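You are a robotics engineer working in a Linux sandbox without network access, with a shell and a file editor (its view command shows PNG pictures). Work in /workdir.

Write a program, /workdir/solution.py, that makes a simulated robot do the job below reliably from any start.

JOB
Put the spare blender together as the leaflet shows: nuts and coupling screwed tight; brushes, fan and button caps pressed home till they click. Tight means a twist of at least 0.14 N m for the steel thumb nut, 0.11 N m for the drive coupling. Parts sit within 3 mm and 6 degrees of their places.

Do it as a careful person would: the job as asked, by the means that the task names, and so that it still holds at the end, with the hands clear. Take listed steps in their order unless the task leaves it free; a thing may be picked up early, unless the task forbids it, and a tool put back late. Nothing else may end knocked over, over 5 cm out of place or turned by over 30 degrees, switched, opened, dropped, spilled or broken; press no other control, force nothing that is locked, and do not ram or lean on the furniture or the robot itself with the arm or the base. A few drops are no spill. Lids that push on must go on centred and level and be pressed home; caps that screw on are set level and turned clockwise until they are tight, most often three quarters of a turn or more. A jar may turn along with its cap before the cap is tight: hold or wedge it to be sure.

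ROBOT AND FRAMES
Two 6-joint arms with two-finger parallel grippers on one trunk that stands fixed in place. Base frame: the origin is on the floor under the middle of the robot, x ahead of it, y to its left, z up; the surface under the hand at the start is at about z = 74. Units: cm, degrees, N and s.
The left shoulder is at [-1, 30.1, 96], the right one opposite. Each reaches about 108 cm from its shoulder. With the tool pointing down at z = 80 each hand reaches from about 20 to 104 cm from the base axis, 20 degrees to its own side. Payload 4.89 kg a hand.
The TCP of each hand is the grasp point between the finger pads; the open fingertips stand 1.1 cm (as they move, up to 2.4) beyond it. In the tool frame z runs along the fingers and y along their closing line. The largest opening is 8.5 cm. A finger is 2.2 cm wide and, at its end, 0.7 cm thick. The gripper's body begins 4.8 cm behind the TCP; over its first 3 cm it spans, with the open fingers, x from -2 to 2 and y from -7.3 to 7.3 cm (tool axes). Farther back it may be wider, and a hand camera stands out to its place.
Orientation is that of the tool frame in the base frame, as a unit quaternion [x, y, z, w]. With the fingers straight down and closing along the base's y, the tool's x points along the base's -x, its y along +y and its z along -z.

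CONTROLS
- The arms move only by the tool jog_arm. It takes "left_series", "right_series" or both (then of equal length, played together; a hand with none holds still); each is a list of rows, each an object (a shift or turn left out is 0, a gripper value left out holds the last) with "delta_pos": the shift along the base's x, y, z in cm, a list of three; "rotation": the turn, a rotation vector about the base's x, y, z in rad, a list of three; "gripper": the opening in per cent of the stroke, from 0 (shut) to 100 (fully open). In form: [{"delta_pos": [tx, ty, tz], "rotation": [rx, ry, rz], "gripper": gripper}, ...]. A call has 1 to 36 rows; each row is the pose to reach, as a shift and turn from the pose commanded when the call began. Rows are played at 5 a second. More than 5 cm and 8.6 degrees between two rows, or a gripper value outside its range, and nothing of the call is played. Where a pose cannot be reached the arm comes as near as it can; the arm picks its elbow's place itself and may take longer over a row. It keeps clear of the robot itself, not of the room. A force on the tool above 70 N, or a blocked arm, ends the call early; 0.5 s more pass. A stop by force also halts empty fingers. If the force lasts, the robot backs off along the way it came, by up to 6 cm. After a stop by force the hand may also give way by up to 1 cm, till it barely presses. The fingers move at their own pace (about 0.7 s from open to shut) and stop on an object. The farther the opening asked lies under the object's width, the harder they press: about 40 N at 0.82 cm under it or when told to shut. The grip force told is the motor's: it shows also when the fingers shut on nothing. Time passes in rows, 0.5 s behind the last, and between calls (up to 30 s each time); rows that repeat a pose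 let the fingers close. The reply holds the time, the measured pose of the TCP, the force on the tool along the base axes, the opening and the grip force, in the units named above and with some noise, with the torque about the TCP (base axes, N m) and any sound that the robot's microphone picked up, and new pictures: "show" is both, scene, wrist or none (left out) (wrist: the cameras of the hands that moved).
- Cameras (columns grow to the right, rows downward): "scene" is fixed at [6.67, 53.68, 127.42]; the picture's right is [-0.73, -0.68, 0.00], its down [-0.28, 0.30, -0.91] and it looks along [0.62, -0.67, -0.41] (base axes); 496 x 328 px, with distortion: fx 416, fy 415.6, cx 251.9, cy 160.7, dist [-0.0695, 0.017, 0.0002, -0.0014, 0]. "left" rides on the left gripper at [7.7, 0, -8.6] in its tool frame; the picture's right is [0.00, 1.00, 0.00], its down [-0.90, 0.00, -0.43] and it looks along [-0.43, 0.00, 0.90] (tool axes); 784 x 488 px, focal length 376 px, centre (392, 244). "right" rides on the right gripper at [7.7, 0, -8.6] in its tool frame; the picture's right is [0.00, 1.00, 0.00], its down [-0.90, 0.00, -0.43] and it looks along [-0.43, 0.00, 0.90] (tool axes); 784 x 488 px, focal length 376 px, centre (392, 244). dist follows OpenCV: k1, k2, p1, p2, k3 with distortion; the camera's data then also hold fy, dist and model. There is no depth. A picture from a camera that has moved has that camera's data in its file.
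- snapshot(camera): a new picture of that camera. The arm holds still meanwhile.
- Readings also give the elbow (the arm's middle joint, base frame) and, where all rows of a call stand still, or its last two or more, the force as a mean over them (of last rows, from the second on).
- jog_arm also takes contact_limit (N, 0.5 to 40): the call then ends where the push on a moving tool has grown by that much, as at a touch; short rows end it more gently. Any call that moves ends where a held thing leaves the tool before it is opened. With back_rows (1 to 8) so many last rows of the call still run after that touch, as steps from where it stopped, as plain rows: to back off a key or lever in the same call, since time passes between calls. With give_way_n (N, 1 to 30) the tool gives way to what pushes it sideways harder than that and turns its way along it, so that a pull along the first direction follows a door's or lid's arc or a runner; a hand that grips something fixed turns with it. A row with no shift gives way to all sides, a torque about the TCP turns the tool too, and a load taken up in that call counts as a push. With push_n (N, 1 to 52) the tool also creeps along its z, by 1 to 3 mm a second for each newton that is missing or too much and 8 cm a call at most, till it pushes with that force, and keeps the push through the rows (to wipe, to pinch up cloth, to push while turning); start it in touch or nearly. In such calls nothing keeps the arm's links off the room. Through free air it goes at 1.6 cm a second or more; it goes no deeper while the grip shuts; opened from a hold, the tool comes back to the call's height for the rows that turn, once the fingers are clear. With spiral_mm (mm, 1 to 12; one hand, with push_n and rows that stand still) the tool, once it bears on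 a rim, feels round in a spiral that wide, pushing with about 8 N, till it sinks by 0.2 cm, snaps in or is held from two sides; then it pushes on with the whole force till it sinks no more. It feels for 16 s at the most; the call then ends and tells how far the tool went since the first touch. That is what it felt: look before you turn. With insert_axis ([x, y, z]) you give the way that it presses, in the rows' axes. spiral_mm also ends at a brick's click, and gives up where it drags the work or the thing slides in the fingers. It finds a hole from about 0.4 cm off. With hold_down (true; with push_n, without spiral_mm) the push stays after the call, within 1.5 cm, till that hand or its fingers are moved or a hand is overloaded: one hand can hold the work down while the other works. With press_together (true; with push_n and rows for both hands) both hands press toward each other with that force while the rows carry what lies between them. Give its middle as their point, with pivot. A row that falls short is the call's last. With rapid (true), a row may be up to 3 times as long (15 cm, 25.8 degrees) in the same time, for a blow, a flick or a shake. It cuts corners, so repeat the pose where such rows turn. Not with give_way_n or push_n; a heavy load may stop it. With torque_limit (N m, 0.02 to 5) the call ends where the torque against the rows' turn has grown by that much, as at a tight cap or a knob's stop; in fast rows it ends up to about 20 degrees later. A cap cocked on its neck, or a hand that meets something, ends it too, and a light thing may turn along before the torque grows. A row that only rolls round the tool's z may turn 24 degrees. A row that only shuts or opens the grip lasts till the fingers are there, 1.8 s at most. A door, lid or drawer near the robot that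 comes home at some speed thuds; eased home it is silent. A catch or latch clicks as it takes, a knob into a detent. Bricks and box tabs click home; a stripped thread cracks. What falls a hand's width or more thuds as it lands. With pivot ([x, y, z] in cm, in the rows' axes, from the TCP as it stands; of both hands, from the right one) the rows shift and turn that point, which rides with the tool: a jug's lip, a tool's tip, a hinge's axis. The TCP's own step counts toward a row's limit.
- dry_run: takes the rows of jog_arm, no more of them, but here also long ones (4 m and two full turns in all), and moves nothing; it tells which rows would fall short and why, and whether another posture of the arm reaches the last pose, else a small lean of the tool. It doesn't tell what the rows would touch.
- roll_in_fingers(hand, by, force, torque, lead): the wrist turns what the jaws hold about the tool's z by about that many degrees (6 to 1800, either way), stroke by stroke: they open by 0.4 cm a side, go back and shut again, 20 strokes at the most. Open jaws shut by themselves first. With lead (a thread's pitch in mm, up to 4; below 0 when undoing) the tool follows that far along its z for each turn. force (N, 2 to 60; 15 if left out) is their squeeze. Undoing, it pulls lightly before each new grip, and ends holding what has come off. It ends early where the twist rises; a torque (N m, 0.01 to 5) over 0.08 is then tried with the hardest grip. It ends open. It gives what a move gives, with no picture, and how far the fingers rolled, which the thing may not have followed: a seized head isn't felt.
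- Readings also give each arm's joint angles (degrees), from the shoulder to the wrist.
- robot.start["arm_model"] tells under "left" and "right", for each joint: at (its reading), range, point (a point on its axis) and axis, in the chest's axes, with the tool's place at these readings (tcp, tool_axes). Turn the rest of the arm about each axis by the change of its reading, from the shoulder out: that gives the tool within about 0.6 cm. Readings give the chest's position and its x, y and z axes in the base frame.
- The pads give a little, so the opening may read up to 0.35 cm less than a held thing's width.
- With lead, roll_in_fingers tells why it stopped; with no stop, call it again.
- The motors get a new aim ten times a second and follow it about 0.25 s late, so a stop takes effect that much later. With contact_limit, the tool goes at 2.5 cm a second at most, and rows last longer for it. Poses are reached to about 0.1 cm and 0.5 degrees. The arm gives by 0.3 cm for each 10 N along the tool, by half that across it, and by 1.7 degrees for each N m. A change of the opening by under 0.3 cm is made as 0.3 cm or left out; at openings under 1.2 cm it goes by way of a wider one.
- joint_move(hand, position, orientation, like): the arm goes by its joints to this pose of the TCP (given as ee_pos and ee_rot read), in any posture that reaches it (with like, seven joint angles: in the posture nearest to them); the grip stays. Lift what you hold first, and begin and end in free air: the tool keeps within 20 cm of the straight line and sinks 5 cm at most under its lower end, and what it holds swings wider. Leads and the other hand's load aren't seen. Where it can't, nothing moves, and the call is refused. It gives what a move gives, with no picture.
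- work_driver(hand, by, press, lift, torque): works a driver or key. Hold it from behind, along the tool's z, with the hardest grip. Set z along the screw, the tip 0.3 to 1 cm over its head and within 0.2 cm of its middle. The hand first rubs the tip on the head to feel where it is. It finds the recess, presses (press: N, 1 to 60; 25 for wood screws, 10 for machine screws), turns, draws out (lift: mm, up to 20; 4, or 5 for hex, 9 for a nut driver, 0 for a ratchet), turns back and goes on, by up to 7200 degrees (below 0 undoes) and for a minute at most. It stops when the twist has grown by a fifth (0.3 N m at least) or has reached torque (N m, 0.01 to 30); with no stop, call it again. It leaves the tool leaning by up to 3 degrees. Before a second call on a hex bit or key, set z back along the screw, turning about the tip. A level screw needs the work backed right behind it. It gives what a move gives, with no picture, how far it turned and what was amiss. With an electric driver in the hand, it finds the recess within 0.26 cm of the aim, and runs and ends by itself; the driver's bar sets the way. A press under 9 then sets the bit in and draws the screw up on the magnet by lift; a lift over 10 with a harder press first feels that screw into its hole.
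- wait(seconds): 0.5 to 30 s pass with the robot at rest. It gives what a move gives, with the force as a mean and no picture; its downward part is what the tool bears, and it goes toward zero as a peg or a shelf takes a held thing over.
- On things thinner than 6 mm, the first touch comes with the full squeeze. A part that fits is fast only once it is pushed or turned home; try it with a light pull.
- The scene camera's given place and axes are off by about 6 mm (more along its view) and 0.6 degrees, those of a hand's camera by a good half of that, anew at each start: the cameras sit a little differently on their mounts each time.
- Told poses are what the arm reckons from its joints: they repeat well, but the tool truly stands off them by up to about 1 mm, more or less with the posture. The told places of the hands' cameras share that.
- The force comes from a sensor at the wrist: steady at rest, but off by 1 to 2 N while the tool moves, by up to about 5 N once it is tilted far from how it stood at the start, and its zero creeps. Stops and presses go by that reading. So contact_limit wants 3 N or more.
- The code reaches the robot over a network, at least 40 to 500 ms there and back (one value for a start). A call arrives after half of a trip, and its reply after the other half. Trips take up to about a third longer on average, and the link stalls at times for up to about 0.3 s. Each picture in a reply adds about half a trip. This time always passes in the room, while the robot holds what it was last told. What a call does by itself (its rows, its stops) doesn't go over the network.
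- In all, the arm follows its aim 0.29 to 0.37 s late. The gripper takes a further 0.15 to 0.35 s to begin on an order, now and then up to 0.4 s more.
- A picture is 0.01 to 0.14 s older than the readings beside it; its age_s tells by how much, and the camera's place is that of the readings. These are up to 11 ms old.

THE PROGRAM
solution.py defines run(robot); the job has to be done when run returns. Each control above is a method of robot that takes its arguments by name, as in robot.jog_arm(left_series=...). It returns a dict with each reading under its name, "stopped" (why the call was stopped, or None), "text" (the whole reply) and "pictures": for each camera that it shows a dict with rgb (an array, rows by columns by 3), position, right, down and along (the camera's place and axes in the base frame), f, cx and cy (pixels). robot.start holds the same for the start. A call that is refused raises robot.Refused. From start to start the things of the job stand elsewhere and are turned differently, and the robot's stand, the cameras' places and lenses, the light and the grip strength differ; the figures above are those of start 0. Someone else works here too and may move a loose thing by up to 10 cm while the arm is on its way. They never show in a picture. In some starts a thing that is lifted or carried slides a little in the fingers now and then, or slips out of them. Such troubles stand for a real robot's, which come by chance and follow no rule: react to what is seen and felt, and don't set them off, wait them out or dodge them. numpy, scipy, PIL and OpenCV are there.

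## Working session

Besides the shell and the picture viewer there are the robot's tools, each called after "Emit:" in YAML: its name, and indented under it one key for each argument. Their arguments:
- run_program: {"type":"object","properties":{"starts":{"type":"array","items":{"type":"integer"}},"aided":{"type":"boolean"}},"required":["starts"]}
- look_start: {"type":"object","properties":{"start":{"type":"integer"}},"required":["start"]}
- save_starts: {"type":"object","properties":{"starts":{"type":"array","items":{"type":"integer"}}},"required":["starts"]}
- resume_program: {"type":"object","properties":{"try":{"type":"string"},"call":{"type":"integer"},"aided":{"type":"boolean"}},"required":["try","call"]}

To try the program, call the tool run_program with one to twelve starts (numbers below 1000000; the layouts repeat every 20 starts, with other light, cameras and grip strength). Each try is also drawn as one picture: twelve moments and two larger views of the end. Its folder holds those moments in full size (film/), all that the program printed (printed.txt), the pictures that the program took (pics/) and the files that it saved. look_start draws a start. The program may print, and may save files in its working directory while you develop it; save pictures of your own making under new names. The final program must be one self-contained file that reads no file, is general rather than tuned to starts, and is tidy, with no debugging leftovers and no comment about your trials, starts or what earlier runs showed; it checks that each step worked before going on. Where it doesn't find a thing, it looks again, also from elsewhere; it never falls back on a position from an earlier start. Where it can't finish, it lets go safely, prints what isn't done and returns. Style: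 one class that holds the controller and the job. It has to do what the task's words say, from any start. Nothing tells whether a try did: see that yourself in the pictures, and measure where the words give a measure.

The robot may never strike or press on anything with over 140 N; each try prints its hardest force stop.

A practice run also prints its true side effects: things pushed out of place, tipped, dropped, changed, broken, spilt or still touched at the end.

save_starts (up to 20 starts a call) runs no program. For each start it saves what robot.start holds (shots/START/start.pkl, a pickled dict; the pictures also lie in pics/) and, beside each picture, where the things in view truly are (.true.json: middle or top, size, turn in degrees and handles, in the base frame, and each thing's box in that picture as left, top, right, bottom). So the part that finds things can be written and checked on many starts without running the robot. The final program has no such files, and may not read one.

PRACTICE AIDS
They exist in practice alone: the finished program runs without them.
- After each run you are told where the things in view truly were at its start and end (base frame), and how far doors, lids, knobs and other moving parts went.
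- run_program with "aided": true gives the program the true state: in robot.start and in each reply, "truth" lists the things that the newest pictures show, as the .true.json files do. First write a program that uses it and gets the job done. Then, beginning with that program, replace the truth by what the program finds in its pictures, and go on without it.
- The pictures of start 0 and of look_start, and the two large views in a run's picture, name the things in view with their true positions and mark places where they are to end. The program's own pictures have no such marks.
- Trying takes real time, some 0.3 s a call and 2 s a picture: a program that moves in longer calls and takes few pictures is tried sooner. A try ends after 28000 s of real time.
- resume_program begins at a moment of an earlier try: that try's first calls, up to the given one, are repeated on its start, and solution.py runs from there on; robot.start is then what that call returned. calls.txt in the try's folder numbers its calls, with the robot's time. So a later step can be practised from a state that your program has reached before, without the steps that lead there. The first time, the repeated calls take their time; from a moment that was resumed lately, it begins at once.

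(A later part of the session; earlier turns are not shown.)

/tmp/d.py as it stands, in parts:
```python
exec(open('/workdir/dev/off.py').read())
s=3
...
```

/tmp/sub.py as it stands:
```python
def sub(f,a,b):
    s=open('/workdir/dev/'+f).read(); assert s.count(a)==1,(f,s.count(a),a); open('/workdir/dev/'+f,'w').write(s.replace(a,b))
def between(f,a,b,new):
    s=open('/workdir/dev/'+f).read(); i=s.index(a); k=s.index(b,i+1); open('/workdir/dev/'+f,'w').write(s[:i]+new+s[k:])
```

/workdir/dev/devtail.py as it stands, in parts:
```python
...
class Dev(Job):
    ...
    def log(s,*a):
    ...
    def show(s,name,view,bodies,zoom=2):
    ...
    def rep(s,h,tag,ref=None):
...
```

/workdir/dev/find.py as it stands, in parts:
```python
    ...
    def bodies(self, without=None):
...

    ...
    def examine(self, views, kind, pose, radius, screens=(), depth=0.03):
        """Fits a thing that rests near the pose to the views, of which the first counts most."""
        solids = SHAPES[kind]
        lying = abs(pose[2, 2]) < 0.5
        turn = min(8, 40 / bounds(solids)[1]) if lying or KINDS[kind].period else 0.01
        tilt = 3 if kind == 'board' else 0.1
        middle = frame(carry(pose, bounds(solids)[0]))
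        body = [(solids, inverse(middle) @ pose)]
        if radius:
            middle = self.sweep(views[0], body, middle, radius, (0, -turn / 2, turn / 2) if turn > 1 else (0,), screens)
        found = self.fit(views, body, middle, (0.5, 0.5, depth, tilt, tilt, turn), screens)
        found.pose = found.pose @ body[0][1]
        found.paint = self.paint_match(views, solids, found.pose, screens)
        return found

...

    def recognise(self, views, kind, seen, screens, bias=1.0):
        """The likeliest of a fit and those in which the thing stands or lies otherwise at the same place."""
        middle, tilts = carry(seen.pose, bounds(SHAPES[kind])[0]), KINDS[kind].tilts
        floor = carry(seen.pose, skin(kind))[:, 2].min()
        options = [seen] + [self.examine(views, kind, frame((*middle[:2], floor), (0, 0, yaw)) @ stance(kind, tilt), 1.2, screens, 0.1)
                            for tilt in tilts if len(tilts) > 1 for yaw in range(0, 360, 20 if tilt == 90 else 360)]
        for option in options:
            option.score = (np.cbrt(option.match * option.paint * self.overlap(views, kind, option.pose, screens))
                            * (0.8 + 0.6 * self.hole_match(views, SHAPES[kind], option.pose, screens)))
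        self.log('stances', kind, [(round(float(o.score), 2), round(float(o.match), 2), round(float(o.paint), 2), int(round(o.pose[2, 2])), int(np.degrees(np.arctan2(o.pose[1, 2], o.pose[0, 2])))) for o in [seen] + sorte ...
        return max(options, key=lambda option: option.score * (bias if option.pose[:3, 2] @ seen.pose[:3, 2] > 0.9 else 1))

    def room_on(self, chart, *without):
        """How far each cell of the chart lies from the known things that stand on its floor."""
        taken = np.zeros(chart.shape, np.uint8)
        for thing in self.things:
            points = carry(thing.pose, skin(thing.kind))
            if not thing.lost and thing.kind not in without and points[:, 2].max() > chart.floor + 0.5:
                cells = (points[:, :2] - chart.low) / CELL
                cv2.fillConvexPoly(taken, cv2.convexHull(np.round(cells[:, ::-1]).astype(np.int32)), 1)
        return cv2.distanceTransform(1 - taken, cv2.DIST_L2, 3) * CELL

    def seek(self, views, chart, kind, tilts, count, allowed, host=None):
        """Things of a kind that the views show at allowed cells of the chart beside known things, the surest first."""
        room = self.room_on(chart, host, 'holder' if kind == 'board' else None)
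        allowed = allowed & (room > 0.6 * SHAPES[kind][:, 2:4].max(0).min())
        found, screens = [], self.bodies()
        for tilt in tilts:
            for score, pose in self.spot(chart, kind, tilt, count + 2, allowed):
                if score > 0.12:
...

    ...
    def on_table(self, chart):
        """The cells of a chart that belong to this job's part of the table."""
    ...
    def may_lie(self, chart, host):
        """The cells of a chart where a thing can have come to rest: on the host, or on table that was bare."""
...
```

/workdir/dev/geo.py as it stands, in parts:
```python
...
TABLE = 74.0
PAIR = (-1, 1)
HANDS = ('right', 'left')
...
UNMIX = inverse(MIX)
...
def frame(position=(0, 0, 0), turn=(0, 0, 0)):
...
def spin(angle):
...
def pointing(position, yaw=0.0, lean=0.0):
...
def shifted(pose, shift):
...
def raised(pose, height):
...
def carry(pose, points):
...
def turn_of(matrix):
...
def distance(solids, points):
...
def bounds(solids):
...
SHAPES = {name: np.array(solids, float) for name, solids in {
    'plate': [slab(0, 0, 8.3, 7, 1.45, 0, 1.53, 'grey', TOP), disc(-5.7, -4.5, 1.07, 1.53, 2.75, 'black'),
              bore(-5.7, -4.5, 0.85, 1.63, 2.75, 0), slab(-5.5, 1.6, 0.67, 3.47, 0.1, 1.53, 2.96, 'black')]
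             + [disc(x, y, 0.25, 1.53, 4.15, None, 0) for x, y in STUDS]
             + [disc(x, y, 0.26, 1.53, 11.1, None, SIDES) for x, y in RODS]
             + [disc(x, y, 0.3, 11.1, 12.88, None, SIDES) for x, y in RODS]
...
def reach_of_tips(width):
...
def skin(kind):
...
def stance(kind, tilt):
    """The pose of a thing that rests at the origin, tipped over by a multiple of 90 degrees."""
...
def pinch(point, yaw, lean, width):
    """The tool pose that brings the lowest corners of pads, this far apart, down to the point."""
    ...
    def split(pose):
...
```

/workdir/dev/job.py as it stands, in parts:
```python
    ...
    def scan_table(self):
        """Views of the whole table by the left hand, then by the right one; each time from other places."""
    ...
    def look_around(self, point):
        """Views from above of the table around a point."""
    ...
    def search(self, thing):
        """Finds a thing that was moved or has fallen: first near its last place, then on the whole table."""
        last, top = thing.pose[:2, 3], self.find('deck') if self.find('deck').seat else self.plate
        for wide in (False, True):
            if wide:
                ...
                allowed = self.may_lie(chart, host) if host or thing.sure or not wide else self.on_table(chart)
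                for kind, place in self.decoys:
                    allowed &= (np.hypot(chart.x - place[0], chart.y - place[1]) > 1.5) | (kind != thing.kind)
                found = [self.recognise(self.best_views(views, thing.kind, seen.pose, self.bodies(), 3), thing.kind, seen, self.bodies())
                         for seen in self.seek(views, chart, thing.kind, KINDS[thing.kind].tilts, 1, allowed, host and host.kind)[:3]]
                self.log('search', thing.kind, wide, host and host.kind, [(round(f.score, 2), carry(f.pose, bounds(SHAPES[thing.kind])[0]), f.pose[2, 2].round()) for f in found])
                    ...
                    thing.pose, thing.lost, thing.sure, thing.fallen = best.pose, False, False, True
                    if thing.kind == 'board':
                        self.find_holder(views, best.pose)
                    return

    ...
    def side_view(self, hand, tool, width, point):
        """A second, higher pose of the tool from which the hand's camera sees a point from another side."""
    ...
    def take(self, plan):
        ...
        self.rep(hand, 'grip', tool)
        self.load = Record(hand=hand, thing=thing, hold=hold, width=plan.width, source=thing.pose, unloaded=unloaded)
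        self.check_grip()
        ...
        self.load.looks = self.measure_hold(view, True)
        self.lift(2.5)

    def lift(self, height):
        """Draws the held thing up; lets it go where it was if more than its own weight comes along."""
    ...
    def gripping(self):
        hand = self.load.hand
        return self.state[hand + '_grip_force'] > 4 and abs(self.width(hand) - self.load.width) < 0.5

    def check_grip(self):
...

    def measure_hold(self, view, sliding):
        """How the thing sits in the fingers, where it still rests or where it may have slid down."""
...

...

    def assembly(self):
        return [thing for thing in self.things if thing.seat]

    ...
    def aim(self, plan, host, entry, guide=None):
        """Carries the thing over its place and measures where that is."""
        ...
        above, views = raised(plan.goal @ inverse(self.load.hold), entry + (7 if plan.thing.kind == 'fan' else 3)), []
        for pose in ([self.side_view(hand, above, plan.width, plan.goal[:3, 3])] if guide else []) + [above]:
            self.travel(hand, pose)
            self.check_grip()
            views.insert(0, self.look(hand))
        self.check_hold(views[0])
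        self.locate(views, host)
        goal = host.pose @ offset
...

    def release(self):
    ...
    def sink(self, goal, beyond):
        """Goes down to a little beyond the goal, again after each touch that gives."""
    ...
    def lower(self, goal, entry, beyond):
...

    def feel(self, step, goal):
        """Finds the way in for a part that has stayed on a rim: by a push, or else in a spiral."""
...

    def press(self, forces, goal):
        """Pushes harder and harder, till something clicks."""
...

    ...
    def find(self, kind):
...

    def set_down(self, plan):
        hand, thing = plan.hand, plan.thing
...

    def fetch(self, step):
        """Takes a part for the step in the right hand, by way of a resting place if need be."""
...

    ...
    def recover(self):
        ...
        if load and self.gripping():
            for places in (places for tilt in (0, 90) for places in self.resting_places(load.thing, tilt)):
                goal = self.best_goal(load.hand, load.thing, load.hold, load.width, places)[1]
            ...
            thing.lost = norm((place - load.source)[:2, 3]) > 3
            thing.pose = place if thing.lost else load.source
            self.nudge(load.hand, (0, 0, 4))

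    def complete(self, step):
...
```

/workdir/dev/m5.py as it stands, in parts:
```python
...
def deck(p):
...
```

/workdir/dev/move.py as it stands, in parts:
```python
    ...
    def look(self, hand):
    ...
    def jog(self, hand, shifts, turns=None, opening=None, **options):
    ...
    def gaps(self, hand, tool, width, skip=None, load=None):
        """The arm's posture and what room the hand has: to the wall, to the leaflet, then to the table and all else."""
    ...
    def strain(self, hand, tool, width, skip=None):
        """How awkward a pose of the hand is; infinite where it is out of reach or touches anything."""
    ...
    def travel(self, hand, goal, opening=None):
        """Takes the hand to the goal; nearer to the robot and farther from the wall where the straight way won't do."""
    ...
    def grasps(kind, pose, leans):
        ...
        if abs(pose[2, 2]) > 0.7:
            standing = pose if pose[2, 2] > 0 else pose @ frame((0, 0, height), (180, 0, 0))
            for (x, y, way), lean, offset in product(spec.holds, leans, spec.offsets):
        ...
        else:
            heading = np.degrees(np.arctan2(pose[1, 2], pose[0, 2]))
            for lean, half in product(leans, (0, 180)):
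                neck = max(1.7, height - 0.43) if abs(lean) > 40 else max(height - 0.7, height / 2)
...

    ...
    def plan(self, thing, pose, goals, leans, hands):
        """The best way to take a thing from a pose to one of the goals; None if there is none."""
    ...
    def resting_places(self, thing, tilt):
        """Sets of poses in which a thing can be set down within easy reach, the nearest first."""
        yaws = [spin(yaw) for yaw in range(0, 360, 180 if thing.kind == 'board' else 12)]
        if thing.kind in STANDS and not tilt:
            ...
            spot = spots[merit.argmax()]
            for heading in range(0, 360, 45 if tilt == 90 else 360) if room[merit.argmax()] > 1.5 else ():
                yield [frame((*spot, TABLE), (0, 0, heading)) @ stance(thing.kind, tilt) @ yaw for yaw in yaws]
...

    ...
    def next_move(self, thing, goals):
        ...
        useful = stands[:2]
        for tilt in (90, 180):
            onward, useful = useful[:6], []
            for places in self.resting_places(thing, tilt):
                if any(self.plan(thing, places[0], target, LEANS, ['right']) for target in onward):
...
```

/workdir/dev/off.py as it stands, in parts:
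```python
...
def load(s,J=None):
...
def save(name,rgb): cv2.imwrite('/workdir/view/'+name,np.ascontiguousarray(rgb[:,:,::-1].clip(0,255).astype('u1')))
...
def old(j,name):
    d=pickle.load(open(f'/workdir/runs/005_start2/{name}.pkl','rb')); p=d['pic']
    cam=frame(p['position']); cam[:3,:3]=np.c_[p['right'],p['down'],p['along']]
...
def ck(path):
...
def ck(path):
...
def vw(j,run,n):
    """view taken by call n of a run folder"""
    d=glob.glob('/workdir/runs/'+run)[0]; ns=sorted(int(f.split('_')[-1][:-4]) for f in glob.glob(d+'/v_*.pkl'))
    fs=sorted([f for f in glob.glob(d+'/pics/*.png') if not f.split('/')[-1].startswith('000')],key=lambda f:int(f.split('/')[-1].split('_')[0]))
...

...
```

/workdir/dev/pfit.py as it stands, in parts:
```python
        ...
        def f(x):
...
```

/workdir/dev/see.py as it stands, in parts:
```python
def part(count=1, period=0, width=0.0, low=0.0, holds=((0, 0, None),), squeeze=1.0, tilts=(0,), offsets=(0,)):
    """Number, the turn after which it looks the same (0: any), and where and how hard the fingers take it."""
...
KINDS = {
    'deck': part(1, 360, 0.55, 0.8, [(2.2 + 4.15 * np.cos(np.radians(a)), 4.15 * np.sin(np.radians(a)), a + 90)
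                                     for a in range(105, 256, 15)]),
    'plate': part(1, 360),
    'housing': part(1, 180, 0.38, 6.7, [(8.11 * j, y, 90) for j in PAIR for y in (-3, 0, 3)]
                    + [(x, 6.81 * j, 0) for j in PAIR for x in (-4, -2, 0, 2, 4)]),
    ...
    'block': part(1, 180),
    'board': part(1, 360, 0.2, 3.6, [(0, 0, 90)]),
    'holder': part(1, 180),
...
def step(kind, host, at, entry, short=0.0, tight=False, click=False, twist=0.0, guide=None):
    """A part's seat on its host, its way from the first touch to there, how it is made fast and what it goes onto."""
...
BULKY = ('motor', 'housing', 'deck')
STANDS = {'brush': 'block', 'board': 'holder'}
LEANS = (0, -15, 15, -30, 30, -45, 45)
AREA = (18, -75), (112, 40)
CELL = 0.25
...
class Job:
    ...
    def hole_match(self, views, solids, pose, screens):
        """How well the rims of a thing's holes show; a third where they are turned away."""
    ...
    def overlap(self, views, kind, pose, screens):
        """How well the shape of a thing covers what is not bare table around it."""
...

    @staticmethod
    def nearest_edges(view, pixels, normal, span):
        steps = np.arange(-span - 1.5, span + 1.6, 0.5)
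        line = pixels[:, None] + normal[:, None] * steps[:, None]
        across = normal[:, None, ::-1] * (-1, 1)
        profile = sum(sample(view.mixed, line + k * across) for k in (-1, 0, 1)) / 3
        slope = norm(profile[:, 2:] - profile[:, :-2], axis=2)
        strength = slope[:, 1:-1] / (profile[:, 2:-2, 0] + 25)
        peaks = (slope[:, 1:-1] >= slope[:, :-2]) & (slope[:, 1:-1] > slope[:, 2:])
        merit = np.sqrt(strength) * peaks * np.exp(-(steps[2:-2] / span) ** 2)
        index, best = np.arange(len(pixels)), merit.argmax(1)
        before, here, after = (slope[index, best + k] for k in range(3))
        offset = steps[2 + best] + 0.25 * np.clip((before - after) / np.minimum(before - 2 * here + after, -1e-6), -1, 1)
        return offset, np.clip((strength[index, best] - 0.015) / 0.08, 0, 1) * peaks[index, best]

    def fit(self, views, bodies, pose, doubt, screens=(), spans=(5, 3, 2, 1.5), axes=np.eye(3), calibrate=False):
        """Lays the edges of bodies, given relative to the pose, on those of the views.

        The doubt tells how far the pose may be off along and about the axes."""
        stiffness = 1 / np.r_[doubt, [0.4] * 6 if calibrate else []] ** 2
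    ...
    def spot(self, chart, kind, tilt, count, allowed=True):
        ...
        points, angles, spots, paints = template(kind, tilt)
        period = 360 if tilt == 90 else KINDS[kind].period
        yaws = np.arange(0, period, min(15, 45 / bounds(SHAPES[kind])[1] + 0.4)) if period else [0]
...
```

```bash
cd /workdir; grep -n "step 9" -A32 runs/023_start40/log.txt | cut -c1-260 | head -70; echo; grep -n "step 9" -A32 runs/023_start58/log.txt | cut -c1-260 | head -60; ls runs/023_start40/pics | tail -30 | tr '\n' ' '
```

```text
235:#### step 9 board
236-plan board right 3.14 direct [ 68.47 -20.46  75.79] tool z [ 0.12  0.01 -0.99] x [ 0. -1.  0.] #355 t 622
237-seen board [ 90.02 -11.99  74.18] [-0.55  0.01 -0.04] [-0.58  2.04 -1.  ] match 0.82 paint 0.72 spread [0.65 0.23 0.8 ]
238-seen board [ 90.01 -11.99  74.31] [-0.56  0.01  0.09] [ 0.2   0.76 -0.05] match 0.78 paint 0.68 spread [0.13 0.12 0.23]
239-   grip #367 p [0.01 0.03 0.02] F [ 0.2 -0.4  0.6] T [0.06, 0.03, 0.02] w 0.21 g 42.5
240-held False board [0.03 0.01 0.  ] [ 0.01 -0.    0.  ] match [0.75] 57
241-held True board [-0.    0.    0.03] [0.02 0.   0.01] match [0.74 0.73 0.74 0.75] 57
242-   lifted #369 p [0.01 0.01 2.41] F [ 0.2 -0.5  0.2] T [0.08, 0.01, 0.0] w 0.21 g 42.5
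243-   #370 jog_arm stopped in row 6: the held thing left the tool
244-!!!! the right hand was stopped on its way #370 t 649
245-held True board [ 0.    0.02 -0.39] [-0.04 -0.    0.11] match [0.51 0.51 0.51 0.51] 90
246-SLID [ 0.    0.02 -0.43] [-0.06 -0.    0.1 ] #372 t 656
247-group [-0.08  0.02 -0.07] [ 0.    0.   -0.59] match 0.53 85
248-host holder [ 0.   -0.   -0.01 -0.01 -0.01  0.  ] match 0.53 85 spread [0.13 0.22 0.47]
249-   down #374 p [ 0.01 -0.04 -0.  ] F [ 0.1 -0.1  0.7] T [0.02, 0.02, 0.01] w 0.0 g 39.0
250-plan board right 8.79 relay [ 90.   -12.03  74.72] tool z [-0.06  0.26 -0.96] x [-0.01 -0.97 -0.26] #376 t 662
251-seen board [ 89.23 -12.98  74.14] [-0.77 -0.95  0.02] [0.85 0.49 0.81] match 0.52 paint 0.22 spread [0.79 0.1  1.26]
252-stances board [(0.11, 0.26, 0.1, 1, -18)]
253-seen board [ 90.08 -11.98  74.1 ] [ 0.08  0.05 -0.03] [ 0.66 -1.4   4.61] match 0.26 paint 0.10 spread [0.16 0.3  0.44]
254-!!!! the board is not where it was #380 t 672
255-== checkpoint 380 t 672.3 cpu 53
256-stances board [(0.19, 0.36, 0.53, 1, -57)]
257-stances board [(0.28, 0.15, 0.51, 1, -77)]
258-stances board [(0.05, 0.18, 0.04, 1, -75)]
259-search board False None [(np.float64(0.19), array([ 88.52, -12.21,  76.95]), np.float64(1.0)), (np.float64(0.28), array([ 84.29, -10.4 ,  76.95]), np.float64(1.0)), (np.float64(0.05), array([ 85.01, -15.9 ,  76.94]), np.float64(1.0))]
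260-   TRUTH [([87.1, -12.1, 74.9], 96, -87.0)]
261-stances board [(0.21, 0.37, 0.34, 1, 98)]
262-stances board [(0.16, 0.45, 0.13, 1, -174)]
263-stances board [(0.15, 0.29, 0.11, 1, -172)]
264-search board True None [(np.float64(0.21), array([85.71, -9.04, 76.94]), np.float64(1.0)), (np.float64(0.16), array([ 35.49, -42.7 ,  76.94]), np.float64(1.0)), (np.float64(0.15), array([ 35.13, -38.2 ,  76.95]), np.float64(1.0))]
265-   TRUTH [([87.1, -12.1, 74.9], 96, -87.0)]
266-!!!! the board is not to be seen #425 t 730
267-== checkpoint 425 t 729.8 cpu 60

239:#### step 9 board
240-plan board right 3.09 direct [ 58.43 -15.4   75.72] tool z [ 0.09  0.03 -0.99] x [ 0. -1. -0.] #421 t 687
241-seen board [79.46 -5.95 74.21] [-0.18 -0.19  0.01] [-1.81  1.63  2.62] match 0.83 paint 0.65 spread [0.47 0.17 0.74]
242-seen board [79.47 -5.97 74.32] [-0.17 -0.21  0.12] [-0.17  0.46  0.21] match 0.80 paint 0.64 spread [0.15 0.11 0.19]
243-   grip #440 p [-0.01  0.05  0.01] F [ 0.4  0.3 -0.3] T [-0.05, 0.04, 0.01] w 0.19 g 43.9
244-held False board [ 0.04 -0.04  0.  ] [-0.01 -0.01 -0.01] match [0.76] 59
245-held True board [0.   0.   0.08] [-0.   -0.   -0.02] match [0.77 0.77 0.77 0.78] 59
246-   lifted #442 p [-0.01  0.01  2.53] F [ 0.2  0.1 -1. ] T [-0.03, 0.03, 0.01] w 0.19 g 44.2
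247-   #443 jog_arm stopped in row 7: the held thing left the tool
248-!!!! the right hand was stopped on its way #443 t 723
249-held True board [-0.   -0.02 -0.14] [ 0.03  0.   -0.12] match [0.9 0.9 0.9 0.9] 88
250-SLID [-0.   -0.02 -0.21] [ 0.04  0.   -0.1 ] #445 t 726
251-group [-0.01  0.02 -0.3 ] [ 0.    0.01 -3.43] match 0.87 84
252-host holder [ 0.    0.01 -0.02  0.02 -0.01  0.01] match 0.87 84 spread [0.1  0.2  0.39]
253-   down #453 p [-0.04  0.04  0.03] F [ 0.3  0.4 -0.1] T [-0.06, 0.05, 0.03] w 0.0 g 40.8
254-plan board right 3.08 direct [ 58.43 -15.4   75.72] tool z [ 0.06 -0.   -1.  ] x [ 0. -1. -0.] #455 t 741
255-seen board [79.56 -6.99 73.88] [ 0.12 -1.05  0.01] [-1.28 -0.6   0.56] match 0.47 paint 0.02 spread [0.59 0.11 1.23]
256-stances board [(0.14, 0.49, 0.05, 1, 142)]
257-seen board [79.3  -6.97 73.87] [-0.14 -1.02 -0.  ] [-0.98  2.02 -3.64] match 0.49 paint 0.05 spread [0.13 0.11 0.32]
258-!!!! the board is not where it was #459 t 749
259-== checkpoint 459 t 748.7 cpu 53
260-stances board [(0.28, 0.26, 0.42, 1, -65)]
261-stances board [(0.3, 0.56, 0.16, 1, 173)]
262-stances board [(0.17, 0.33, 0.1, 1, -179)]
263-search board False None [(np.float64(0.28), array([70.08, -5.38, 76.95]), np.float64(1.0)), (np.float64(0.3), array([ 72.17, -17.75,  76.94]), np.float64(1.0)), (np.float64(0.17), array([ 72.15, -11.53,  76.95]), np.float64(1.0))]
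264-   TRUTH [([71.7, -7.8, 74.8], 70, -54.0)]
265-stances board [(0.15, 0.18, 0.18, 1, -129)]
266-stances board [(0.26, 0.09, 0.46, 1, -161)]
267-stances board [(0.15, 0.04, 0.34, 1, 118)]
268-search board True None [(np.float64(0.15), array([102.25, -55.67,  76.95]), np.float64(1.0)), (np.float64(0.26), array([70.71, -9.04, 76.95]), np.float64(1.0)), (np.float64(0.15), array([70.92, -4.98, 76.95]), np.float64(1.0))]
269-   TRUTH [([71.7, -7.8, 74.8], 70, -54.0)]
270-!!!! the board is not to be seen #504 t 805
271-== checkpoint 504 t 804.7 cpu 61
678_left.json 678_left.png 680_left.json 680_left.png 682_left.json 682_left.png 685_right.json 685_right.png 687_right.json 687_right.png 690_right.json 690_right.png 692_right.json 692_right.png 694_right.json 694_right.png 696_right.json 696_right.png 698_right.json 698_right.png 700_right.json 700_right.png 702_right.json 702_right.png 704_right.json 704_right.png 706_right.json 706_right.png 708_right.json 708_right.png 
```

```bash
cd /workdir; cat > /tmp/e1.py <<'EOF'
exec(open('/tmp/sub.py').read())
sub('see.py',"'board': part(1, 360, 0.2, 3.6, [(0, 0, 90)]),","'board': part(1, 360, 0.2, 3.6, [(0, 0, 90)], tilts=(0, 90, 270)),")
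sub('see.py',"period = 360 if tilt == 90 else KINDS[kind].period","period = 360 if tilt % 180 else KINDS[kind].period")

sub('find.py',"lying = abs(pose[2, 2]) < 0.5","lying = abs(pose[2, 2]) < 0.9")
sub('find.py',"""        found = self.fit(views, body, middle, (0.5, 0.5, depth, tilt, tilt, turn), screens)
""","""        if lying and kind == 'board':
            middle, depth = self.fit(views, body, middle, (1, 1, 1, 15, 15, 10), screens, (14, 12, 10, 8, 6)).pose, 0.3
        found = self.fit(views, body, middle, (0.5, 0.5, depth, tilt, tilt, turn), screens)
""")
between('find.py',"    def recognise(","        self.log('stances'",'''    @staticmethod
    def other_stances(kind, pose):
        """The other ways in which a thing may stand or lie at the same place."""
        middle, tilts = bounds(SHAPES[kind])[0], KINDS[kind].tilts
        if kind == 'board':
            turns = list(product((0, 180), range(0, 360, 90 if abs(pose[2, 2]) < 0.9 else 180)))[1:]
            return [pose @ frame(middle, (0, 0, face)) @ frame(turn=(turn, 0, 0)) @ frame(-middle) for face, turn in turns]
        foot = (*carry(pose, middle)[:2], carry(pose, skin(kind))[:, 2].min())
        return [frame(foot, (0, 0, yaw)) @ stance(kind, tilt)
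                for tilt in tilts if len(tilts) > 1 for yaw in range(0, 360, 20 if tilt == 90 else 360)]

    def recognise(self, views, kind, seen, screens, bias=1.0):
        """The likeliest of a fit and those in which the thing stands or lies otherwise at the same place."""
        options = [seen] + [self.examine(views, kind, pose, 1.2, screens, 0.1) for pose in self.other_stances(kind, seen.pose)]
        for option in options:
            sunk = max(0, TABLE - 0.25 - carry(option.pose, skin(kind))[:, 2].min())
            option.score = (np.cbrt(option.match * option.paint * self.overlap(views, kind, option.pose, screens))
                            * (0.8 + 0.6 * self.hole_match(views, SHAPES[kind], option.pose, screens)) / (1 + sunk))
''')
between('find.py',"    def room_on(","        found, screens = [], self.bodies()",'''    def room_on(self, chart, without=None):
        """How far each cell of the chart lies from the known things that stand on its floor."""
        free, cells = np.ones(chart.shape, np.uint8), np.dstack([chart.x, chart.y, np.full(chart.shape, chart.floor + 0.3)])
        for solids, pose in self.bodies(without):
            near = norm(cells[..., :2] - pose[:2, 3], axis=2) < 2 * bounds(solids)[2]
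            free[near] &= distance(solids[solids[:, 8] == 0], carry(inverse(pose), cells[near])) > 0.1
        return cv2.distanceTransform(free, cv2.DIST_L2, 3) * CELL

    def seek(self, views, chart, kind, tilts, count, allowed, host=None):
        """Things of a kind that the views show at allowed cells of the chart beside known things, the surest first."""
        if kind != 'board':
            allowed = allowed & (self.room_on(chart, host) > 0.6 * SHAPES[kind][:, 2:4].max(0).min())
''')
EOF
python3 /tmp/e1.py
cat > /tmp/e2.py <<'EOF'
exec(open('/tmp/sub.py').read())
between('move.py',"    @staticmethod\n    def grasps(","            standing = pose if",'''    @staticmethod
    def edge_grasps(pose, leans):
        """Ways to take the lying board by its side edges, with the pads no lower than the table."""
        width, found = 2 * SHAPES['board'][0, 3], []
        for lean, half, along in product(leans, (0, 180), (1.0, 1.8)):
            face = pose @ frame(bounds(SHAPES['board'])[0], (0, 90 * np.sign(pose[2, 0]), 0)) @ spin(half)
            tool = face @ pinch((np.sign(lean) * along, 0, -0.6), 0, lean, width)
            pads = carry(tool, [(1.1 * i, (width / 2 + 0.3) * j, reach_of_tips(width)) for i in PAIR for j in PAIR])
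            back = max(0, TABLE - 0.06 - pads[:, 2].min()) / max(face[2, 2], 0.1)
            if back < 0.65:
                found.append((shifted(tool, back * face[:3, 2]), width))
        return found

    def grasps(self, kind, pose, leans):
        """Ways to take a resting thing: the tool's pose and the width between the pads."""
        spec, (middle, across, _) = KINDS[kind], bounds(SHAPES[kind])
        height, found = 2 * middle[2], []
        if abs(pose[2, 2]) > 0.9:
''')
sub('move.py',"""        else:
            heading = np.degrees(""","""        elif kind == 'board':
            found = self.edge_grasps(pose, leans)
        else:
            heading = np.degrees(""")
sub('move.py',"yaws = [spin(yaw) for yaw in range(0, 360, 180 if thing.kind == 'board' else 12)]",
 "yaws = [spin(yaw) for yaw in range(0, 360, 12 if thing.kind != 'board' else 360 if tilt else 180)]")
sub('move.py',"range(0, 360, 45 if tilt == 90 else 360) if room","range(0, 360, 45 if tilt % 180 else 360) if room")
sub('move.py',"""        for tilt in (90, 180):
            onward, useful = useful[:6], []
""","""        for tilt in (270, 90, 180):
            onward = useful[:8]
""")
EOF
python3 /tmp/e2.py
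cat > /tmp/e3.py <<'EOF'
exec(open('/tmp/sub.py').read())
between('job.py',"        last, top = thing.pose","                for kind, place in self.decoys",'''        last, deck, small = thing.pose[:2, 3], self.find('deck'), bounds(SHAPES[thing.kind])[2] < 3
        hosts = [host for host in [deck, self.find('block')] + [self.plate] * (not deck.seat) if small and not host.lost]
        for wide in (False, True):
            if wide:
                self.travel('right', pointing((50, -35, 104)))
            views = self.scan_table() if wide else self.look_around(last)
            for host in [None] + [host for host in hosts if wide or norm(host.pose[:2, 3] - last) < 16] if views else ():
                floor, middle = (host.pose[2, 3] + SHAPES[host.kind][0, 6], host.pose[:2, 3]) if host else (TABLE, last)
                chart = self.chart(views, *(AREA if wide and not host else (middle - 17, middle + 17)), floor)
                anywhere = not host and (thing.kind == 'board' or wide and not thing.sure)
                allowed = self.on_table(chart) if anywhere else self.may_lie(chart, host)
''')
sub('job.py',"allowed, host and host.kind)[:3]]","allowed, host)[:3]]")
sub('job.py',"""                    if thing.kind == 'board':
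                        self.find_holder""","""                    if thing.kind == 'board' and abs(best.pose[2, 2]) > 0.9:
                        self.find_holder""")
between('job.py',"        self.load = Record(hand=hand","        self.lift(2.5)",'''        broad = thing.kind in BULKY or plan.width > 5.5
        self.load = Record(hand=hand, thing=thing, hold=hold, width=plan.width, source=thing.pose, unloaded=unloaded, broad=broad)
        self.check_grip()
        view = self.look(hand)
        self.load.hold = self.measure_hold(view, (0.06, 0.1, 0.02, 1, 0.3, 2) if broad else (0.06, 0.05, 0.01, 0.1, 0.1, 0.1))[0]
        self.load.looks = self.measure_slide(view)[0]
''')
sub('job.py',"abs(self.width(hand) - self.load.width) < 0.5","abs(self.width(hand) - self.load.width) < min(0.45, 0.6 * self.load.width)")
between('job.py',"    def measure_hold(","    def assembly(",'''    def measure_hold(self, view, doubt, starts=((0, 0),)):
        """How the thing sits in the fingers, by the best of fits that begin so far aside and down; and their match."""
        tool, solids = self.tool(self.load.hand), SHAPES[self.load.thing.kind]
        view, screens = Record(**{**vars(view), 'held': []}), self.bodies(self.load.thing)
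        grip = tool @ frame((0, 0, 1.8))
        body = [(solids, inverse(grip) @ tool @ self.load.hold)]
        axes = np.c_[np.cross(tool[:3, 1], (0, 0, 1)), tool[:3, 1], (0, 0, 1)]
        fits = [self.fit([view], body, shifted(grip, axes @ (aside, 0, -down)), doubt, screens, (5, 4, 3, 2, 1.5), axes)
                for aside, down in starts]
        found = max(fits, key=lambda seen: seen.match + 0.2 * min(seen.pose[2, 3] - grip[2, 3], 0))
        change = inverse(grip) @ found.pose
        self.log('held', len(starts), self.load.thing.kind, change[:3, 3], turn_of(change), 'match', found.match, found.count)
        self.show('held%d' % len(starts), view, [(solids, found.pose @ body[0][1])])
        return inverse(tool) @ found.pose @ body[0][1], found.match

    def measure_slide(self, view):
        doubt = (0.3, 0.05, 0.5, 1, 4, 2) if self.load.broad else (0.005, 0.01, 0.5, 0.1, 0.1, 0.1)
        return self.measure_hold(view, doubt, [(0, down) for down in (0, 0.25, 0.5, 0.75)])

    def check_hold(self, view):
        """Takes into account how the thing has slid in the fingers since it was gripped; tells whether it still sits well."""
        self.check_grip()
        load, (looks, match), astray = self.load, self.measure_slide(view), False
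        if not load.broad:
            starts = list(product((-1, -0.5, 0.5, 1), (-0.4, 0.1, 0.7)))
            aside, better = self.measure_hold(view, (0.3, 0.01, 0.3, 0.1, 0.1, 0.1), starts)
            if better > match + 0.24:
                looks, astray = aside, True
        slide = looks @ inverse(load.looks)
        if load.broad or norm(slide[:3, 3]) > 0.15:
            self.log('SLID' if norm(carry(slide, (0, 0, 1.8)) - (0, 0, 1.8)) > 0.15 or norm(turn_of(slide)) > 0.7 else 'slid', carry(slide, (0, 0, 1.8)) - (0, 0, 1.8), turn_of(slide), astray)
            load.hold, load.looks = slide @ load.hold, looks
        return load.broad or not astray and norm(slide[:3, 3]) < 0.4

''')
sub('job.py',"""        for pose in ([self.side_view(hand, above, plan.width, plan.goal[:3, 3])] if guide else []) + [above]:
""","""        twice = guide or host.kind == 'holder'
        for pose in ([self.side_view(hand, above, plan.width, plan.goal[:3, 3])] if twice else []) + [above]:
""")
sub('job.py',"""        self.check_hold(views[0])
""","""        if not self.check_hold(views[0]) and host.seat:
            raise RuntimeError(f'the {plan.thing.kind} has slid in the fingers')
""")
between('job.py',"    def feel(","    def press(",'''    def spiral(self):
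        self.jog(self.load.hand, np.zeros((3, 3)), push_n=8, spiral_mm=4, insert_axis=[0, 0, -1])
        self.rep(self.load.hand, 'spiral')

    def feel(self, step, goal):
        """Finds the way in for a part that has stayed on a rim: by a push, or else in a spiral."""
        rim_height = step.entry - step.short - 0.3
        if self.height(goal) > rim_height:
            self.jog('right', np.zeros((3, 3)), push_n=16 if step.kind == 'seal' else 8)
            self.rep('right', 'push 0', goal @ inverse(self.load.hold))
        if self.height(goal) > rim_height:
            self.spiral()

''')
between('job.py',"    def set_down(","    def fetch(",'''    def stand_up(self, plan):
        """Puts a brush or the board into its stand."""
        thing = plan.thing
        for tries_left in (2, 1, 0):
            goal = plan.goal = self.aim(plan, self.find(STANDS[thing.kind]), 0.7)
            self.lower(goal, 0.7, 0)
            if self.height(goal) > 0.4:
                self.spiral()
            if self.height(goal) < 0.4 or not tries_left:
                break
            self.lift(1)
        self.release()
        thing.pose = raised(goal, -0.85) if thing.kind == 'brush' else raised(goal, -0.6) @ stance('board', 0)

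    def set_down(self, plan):
        if plan.thing.kind in STANDS and plan.goal[2, 2] > 0.9:
            return self.stand_up(plan)
        self.travel(plan.hand, raised(plan.goal @ inverse(self.load.hold), 1.2))
        self.sink(plan.goal, 0.3)
        self.release()
        plan.thing.pose = plan.goal

''')
sub('job.py',"for tilt in (0, 90) for places","for tilt in (0, 270, 90, 180) for places")
sub('job.py',"""            thing.pose = place if thing.lost else load.source
""","""            thing.pose = place if thing.lost else load.source
            self.grip(load.hand, load.width + 0.7)
""")
EOF
python3 /tmp/e3.py; dev/mk.sh x1.py
grep -h "grip #" -B3 runs/023*/log.txt | grep -A3 -E "^seen (housing|deck|board)" | grep "grip #" | sed 's/.* w /w /' | sort | uniq -c | head -40; python3 /tmp/c.py 2>&1 | cut -c1-250
```

```text
      1 w 0.19 g 40.4
      1 w 0.19 g 43.9
      1 w 0.2 g 38.4
      1 w 0.2 g 38.5
      1 w 0.2 g 40.4
      1 w 0.2 g 40.5
      1 w 0.21 g 36.0
      1 w 0.21 g 42.5
      1 w 0.21 g 43.1
      1 w 0.36 g 40.5
      1 w 0.36 g 41.0
      2 w 0.37 g 37.9
      1 w 0.37 g 42.6
      1 w 0.37 g 43.1
      1 w 0.37 g 46.7
      1 w 0.47 g 45.0
      1 w 0.48 g 42.8
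      1 w 0.48 g 43.2
      1 w 0.51 g 44.5
      1 w 0.51 g 44.7
      1 w 0.52 g 43.1
      1 w 0.52 g 43.3
      1 w 0.53 g 39.6
      1 w 0.53 g 40.2
      1 w 0.53 g 44.9
      1 w 0.53 g 48.3
      1 w 0.55 g 48.5
stances board [(0.84, 0.86, 0.82, 0, -177), (0.84, 0.87, 0.81, 0, 2), (0.74, 0.67, 0.73, 0, -177), (0.73, 0.66, 0.72, 0, 2), (0.7, 0.55, 0.8, 0, 96), (0.7, 0.54, 0.8, 0, -83)]
stances board [(0.66, 0.55, 0.71, 0, -86), (0.84, 0.87, 0.81, 0, 2), (0.84, 0.87, 0.81, 0, -177), (0.74, 0.67, 0.73, 0, -177), (0.73, 0.66, 0.72, 0, 2), (0.7, 0.53, 0.81, 0, -84)]
stances board [(0.22, 0.36, 0.55, 1, -57), (0.2, 0.27, 0.57, -1, 143), (0.16, 0.24, 0.36, -1, 104), (0.16, 0.24, 0.35, 1, -68)]
search board False None [(np.float64(0.84), array([ 87.04, -12.16,  75.52]), np.float64(-0.0)), (np.float64(0.84), array([ 87.05, -12.15,  75.48]), np.float64(0.0)), (np.float64(0.22), array([ 88.52, -12.21,  76.95]), np.float64(1.0))]
[[ -0.13  -0.04  -0.99  89.76]
 [  0.     1.    -0.04 -12.04]
 [  0.99  -0.01  -0.13  75.88]
 [  0.     0.     0.     1.  ]] 4.838194847106934
left 26.6 6.0 goal [ 90.   -12.03  74.52] [-0.  0.  1.] [-1.    0.01 -0.  ] tool [ 0.61  0.02 -0.79] [ 0.87 -0.01 -0.5 ] 0.1
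right 8.8 0.2 goal [ 90.   -12.03  74.52] [-0.  0.  1.] [-1.    0.01 -0.  ] tool [-0.06  0.26 -0.96] [ 0.    0.26 -0.97] 0.0
right 8.8 0.2 goal [ 90.   -12.03  74.52] [-0.  0.  1.] [-1.    0.01 -0.  ] tool [-0.06  0.26 -0.96] [ 0.    0.26 -0.97] 0.0
right 8.8 0.2 goal [ 90.   -12.03  74.52] [-0.  0.  1.] [-1.    0.01 -0.  ] tool [-0.06  0.26 -0.96] [ 0.    0.26 -0.97] 0.0
right 8.8 0.2 goal [ 90.   -12.03  74.52] [-0.  0.  1.] [-1.    0.01 -0.  ] tool [-0.06  0.26 -0.96] [ 0.    0.26 -0.97] 0.0
inverted
none 2.526601791381836
stances board [(0.84, 0.88, 0.76, 0, 37), (0.85, 0.87, 0.78, 0, -142), (0.76, 0.69, 0.69, 0, 37), (0.72, 0.64, 0.66, 0, -142), (0.7, 0.58, 0.72, 0, -56), (0.62, 0.44, 0.64, 0, 123)]
stances board [(0.73, 0.68, 0.66, 0, -142), (0.85, 0.87, 0.78, 0, 37), (0.85, 0.87, 0.78, 0, -142), (0.76, 0.69, 0.69, 0, 37), (0.7, 0.58, 0.72, 0, -56), (0.63, 0.48, 0.64, 0, 126)]
stances board [(0.32, 0.58, 0.17, 1, -179), (0.33, 0.52, 0.11, -1, -1), (0.18, 0.43, 0.05, 1, 175), (0.17, 0.44, 0.05, -1, 9)]
search board False None [(np.float64(0.85), array([71.78, -7.68, 75.37]), np.float64(0.0)), (np.float64(0.85), array([71.78, -7.68, 75.37]), np.float64(-0.0)), (np.float64(0.33), array([ 72.08, -16.43,  76.93]), np.float64(-1.0))]
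[[ 0.32  0.59  0.74 69.74]
 [ 0.15 -0.8   0.58 -9.27]
 [ 0.94 -0.08 -0.34 76.31]
 [ 0.    0.    0.    1.  ]] 3.659237861633301
none 3.739886999130249
inverted
none 3.774493455886841
```

```bash
cd /workdir; cat > /tmp/c2.py <<'EOF'
exec(open('/workdir/dev/off.py').read())
Job.log=lambda s,*a: None
run,c='023_start58',459
j=ck(run+'/ck_%d.pkl'%c); d='/workdir/runs/'+run; t0=time.time()
ns=sorted(int(f.split('_')[-1][:-4]) for f in glob.glob(d+'/v_*.pkl')); vs=[vw(j,run,n) for n in [n for n in ns if n>c][:4]]
j.look_around=lambda p: vs; j.travel=None
t=j.find('board'); j.search(t)
print([(x.kind,x.pose[:3,3].round(1)) for x in j.things if norm(x.pose[:2,3]-t.pose[:2,3])<15])
for hand in HANDS:
  for tool,w in j.grasps('board',t.pose,LEANS):
    arm,g=j.gaps(hand,tool,w+1.4,t)
    print(hand,tool[:3,3],tool[:3,2],round(j.strain(hand,tool,w+1.4,t),1),g.min().round(2),g.argmin(),arm and (round(arm.bend),round(arm.roll),round(arm.skew)))
stands=list(j.resting_places(t,0))
for tilt in (270,90):
    print(tilt,[ (p[0][:2,3].round().tolist(), (lambda q: q and round(q.strain))(j.plan(t,p[0],stands[0],LEANS,['right']))) for p in j.resting_places(t,tilt)])
save('a.png',vs[2].mixed@UNMIX)
EOF
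python3 /tmp/c2.py
```

```text
[('plate', array([ 63.9, -17. ,  74. ])), ('motor', array([ 66.2, -16.9,  77. ])), ('block', array([63.8, -0.5, 74. ])), ('board', array([69.7, -9.3, 76.3])), ('holder', array([79.4, -5.9, 73.7])), ('fan', array([ 66.2, -16.9,  82.5])), ('seal', array([70.9,  2.8, 74. ])), ('mount', array([ 63.4, -14.3,  75.6])), ('mount', array([ 63.4, -19.7,  75.6])), ('mount', array([ 68.8, -14.3,  75.5])), ('mount', array([ 68.8, -19.7,  75.5])), ('brush', array([ 66.1, -13.5,  79.3])), ('brush', array([ 66.2, -20.3,  79.3]))]
right [72.18 -7.5  76.53] [-0.32 -0.15 -0.94] 1.8 0.41 2 (54, 161, -2)
right [72.18 -7.5  76.53] [-0.32 -0.15 -0.94] 1.8 0.41 2 (54, 161, -2)
right [72.18 -7.5  76.53] [-0.32 -0.15 -0.94] 1.5 0.41 2 (54, -19, -2)
right [72.18 -7.5  76.53] [-0.32 -0.15 -0.94] 1.5 0.41 2 (54, -19, -2)
right [73.08 -6.82 76.35] [-0.5  -0.29 -0.82] inf 0.16 2 (18, 164, -6)
right [73.76 -6.32 76.32] [-0.5  -0.29 -0.82] inf 0.12 2 (6, 164, -6)
right [71.42 -8.12 77.12] [-0.12  0.01 -0.99] 5.1 0.32 4 (74, -20, 2)
right [70.82 -8.58 77.4 ] [-0.12  0.01 -0.99] 7.3 0.16 4 (76, -21, 2)
right [71.42 -8.12 77.12] [-0.12  0.01 -0.99] 4.9 0.32 4 (74, 160, 2)
right [70.82 -8.58 77.4 ] [-0.12  0.01 -0.99] 7.1 0.16 4 (76, 159, 2)
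right [73.08 -6.82 76.35] [-0.5  -0.29 -0.82] inf 0.16 2 (18, -16, -6)
right [73.76 -6.32 76.32] [-0.5  -0.29 -0.82] inf 0.12 2 (6, -16, -6)
right [73.23 -6.72 76.37] [-0.65 -0.41 -0.64] inf 0.0 0 None
right [73.86 -6.24 76.21] [-0.65 -0.41 -0.64] inf 0.0 0 None
right [71.32 -8.2  77.26] [ 0.09  0.16 -0.98] inf -0.15 9 (88, -21, 8)
right [70.73 -8.66 77.53] [ 0.09  0.16 -0.98] inf 0.05 4 (90, -21, 8)
right [71.32 -8.2  77.26] [ 0.09  0.16 -0.98] 4.9 0.5 4 (88, 159, 8)
right [70.73 -8.66 77.53] [ 0.09  0.16 -0.98] inf 0.05 4 (90, 159, 8)
right [73.23 -6.72 76.37] [-0.65 -0.41 -0.64] inf 0.0 0 None
right [73.86 -6.24 76.21] [-0.65 -0.41 -0.64] inf 0.0 0 None
right [73.39 -6.59 76.23] [-0.75 -0.51 -0.42] inf 0.0 0 None
right [73.98 -6.13 75.96] [-0.75 -0.51 -0.42] inf 0.0 0 None
right [71.12 -8.35 77.28] [ 0.3  0.3 -0.9] inf -0.71 9 (99, -20, 13)
right [70.53 -8.81 77.55] [ 0.3  0.3 -0.9] inf -0.49 9 (101, -21, 14)
right [71.12 -8.35 77.28] [ 0.3  0.3 -0.9] inf -0.63 9 (99, 160, 13)
right [70.53 -8.81 77.55] [ 0.3  0.3 -0.9] inf -0.69 9 (101, 159, 14)
right [73.39 -6.59 76.23] [-0.75 -0.51 -0.42] inf 0.0 0 None
right [73.98 -6.13 75.96] [-0.75 -0.51 -0.42] inf 0.0 0 None
left [72.18 -7.5  76.53] [-0.32 -0.15 -0.94] 4.8 0.41 2 (41, -122, 15)
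left [72.18 -7.5  76.53] [-0.32 -0.15 -0.94] 4.8 0.41 2 (41, -122, 15)
left [72.18 -7.5  76.53] [-0.32 -0.15 -0.94] 4.7 0.41 2 (41, 58, 15)
left [72.18 -7.5  76.53] [-0.32 -0.15 -0.94] 4.7 0.41 2 (41, 58, 15)
left [73.08 -6.82 76.35] [-0.5  -0.29 -0.82] 5.6 0.16 2 (26, -129, 26)
left [73.76 -6.32 76.32] [-0.5  -0.29 -0.82] 8.7 0.12 2 (24, -129, 26)
left [71.42 -8.12 77.12] [-0.12  0.01 -0.99] 8.2 0.32 4 (50, 64, 3)
left [70.82 -8.58 77.4 ] [-0.12  0.01 -0.99] 10.4 0.16 4 (51, 64, 3)
left [71.42 -8.12 77.12] [-0.12  0.01 -0.99] 7.9 0.32 4 (50, -116, 3)
left [70.82 -8.58 77.4 ] [-0.12  0.01 -0.99] 10.1 0.16 4 (51, -116, 3)
left [73.08 -6.82 76.35] [-0.5  -0.29 -0.82] 5.5 0.16 2 (26, 51, 26)
left [73.76 -6.32 76.32] [-0.5  -0.29 -0.82] 8.6 0.12 2 (24, 51, 26)
left [73.23 -6.72 76.37] [-0.65 -0.41 -0.64] inf 0.0 0 None
left [73.86 -6.24 76.21] [-0.65 -0.41 -0.64] inf 0.0 0 None
left [71.32 -8.2  77.26] [ 0.09  0.16 -0.98] inf -0.15 9 (56, 67, -11)
left [70.73 -8.66 77.53] [ 0.09  0.16 -0.98] inf 0.05 4 (56, 68, -11)
left [71.32 -8.2  77.26] [ 0.09  0.16 -0.98] 7.9 0.5 4 (56, -113, -11)
left [70.73 -8.66 77.53] [ 0.09  0.16 -0.98] inf 0.05 4 (56, -112, -11)
left [73.23 -6.72 76.37] [-0.65 -0.41 -0.64] inf 0.0 0 None
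left [73.86 -6.24 76.21] [-0.65 -0.41 -0.64] inf 0.0 0 None
left [73.39 -6.59 76.23] [-0.75 -0.51 -0.42] inf 0.0 0 None
left [73.98 -6.13 75.96] [-0.75 -0.51 -0.42] inf 0.0 0 None
left [71.12 -8.35 77.28] [ 0.3  0.3 -0.9] inf -0.71 9 (60, 70, -25)
left [70.53 -8.81 77.55] [ 0.3  0.3 -0.9] inf -0.49 9 (60, 70, -25)
left [71.12 -8.35 77.28] [ 0.3  0.3 -0.9] inf -0.63 9 (60, -110, -25)
left [70.53 -8.81 77.55] [ 0.3  0.3 -0.9] inf -0.69 9 (60, -110, -25)
left [73.39 -6.59 76.23] [-0.75 -0.51 -0.42] inf 0.0 0 None
left [73.98 -6.13 75.96] [-0.75 -0.51 -0.42] inf 0.0 0 None
270 [([49.0, -11.0], None), ([48.0, -9.0], None), ([46.0, -8.0], None), ([44.0, -9.0], None), ([43.0, -11.0], None), ([44.0, -13.0], None), ([46.0, -14.0], None), ([48.0, -13.0], None), ([55.0, -2.0], None), ([54.0, -0.0], None), ([52.0, 0.0], None), ([50.0, -0.0], None), ([49.0, -2.0], None), ([50.0, -4.0], None), ([52.0, -5.0], None), ([54.0, -4.0], None), ([41.0, -15.0], None), ([40.0, -13.0], None), ([38.0, -12.0], None), ([36.0, -13.0], None), ([35.0, -15.0], None), ([36.0, -17.0], None), ([38.0, -18.0], None), ([40.0, -17.0], None), ([78.0, -32.0], None), ([77.0, -30.0], None), ([75.0, -30.0], None), ([73.0, -30.0], None), ([72.0, -32.0], None), ([73.0, -34.0], None), ([75.0, -35.0], None), ([77.0, -34.0], None), ([47.0, -3.0], None), ([46.0, -1.0], None), ([44.0, -0.0], None), ([42.0, -1.0], None), ([41.0, -3.0], None), ([42.0, -5.0], None), ([44.0, -6.0], None), ([46.0, -5.0], None)]
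90 [([43.0, -11.0], None), ([44.0, -13.0], None), ([46.0, -14.0], None), ([48.0, -13.0], None), ([49.0, -11.0], None), ([48.0, -9.0], None), ([46.0, -8.0], None), ([44.0, -9.0], None), ([49.0, -2.0], None), ([50.0, -4.0], None), ([52.0, -5.0], None), ([54.0, -4.0], None), ([55.0, -2.0], None), ([54.0, -0.0], None), ([52.0, 0.0], None), ([50.0, -0.0], None), ([35.0, -15.0], None), ([36.0, -17.0], None), ([38.0, -18.0], None), ([40.0, -17.0], None), ([41.0, -15.0], None), ([40.0, -13.0], None), ([38.0, -12.0], None), ([36.0, -13.0], None), ([72.0, -32.0], None), ([73.0, -34.0], None), ([75.0, -35.0], None), ([77.0, -34.0], None), ([78.0, -32.0], None), ([77.0, -30.0], None), ([75.0, -30.0], None), ([73.0, -30.0], None), ([41.0, -3.0], None), ([42.0, -5.0], None), ([44.0, -6.0], None), ([46.0, -5.0], None), ([47.0, -3.0], None), ([46.0, -1.0], None), ([44.0, -0.0], None), ([42.0, -1.0], None)]
```

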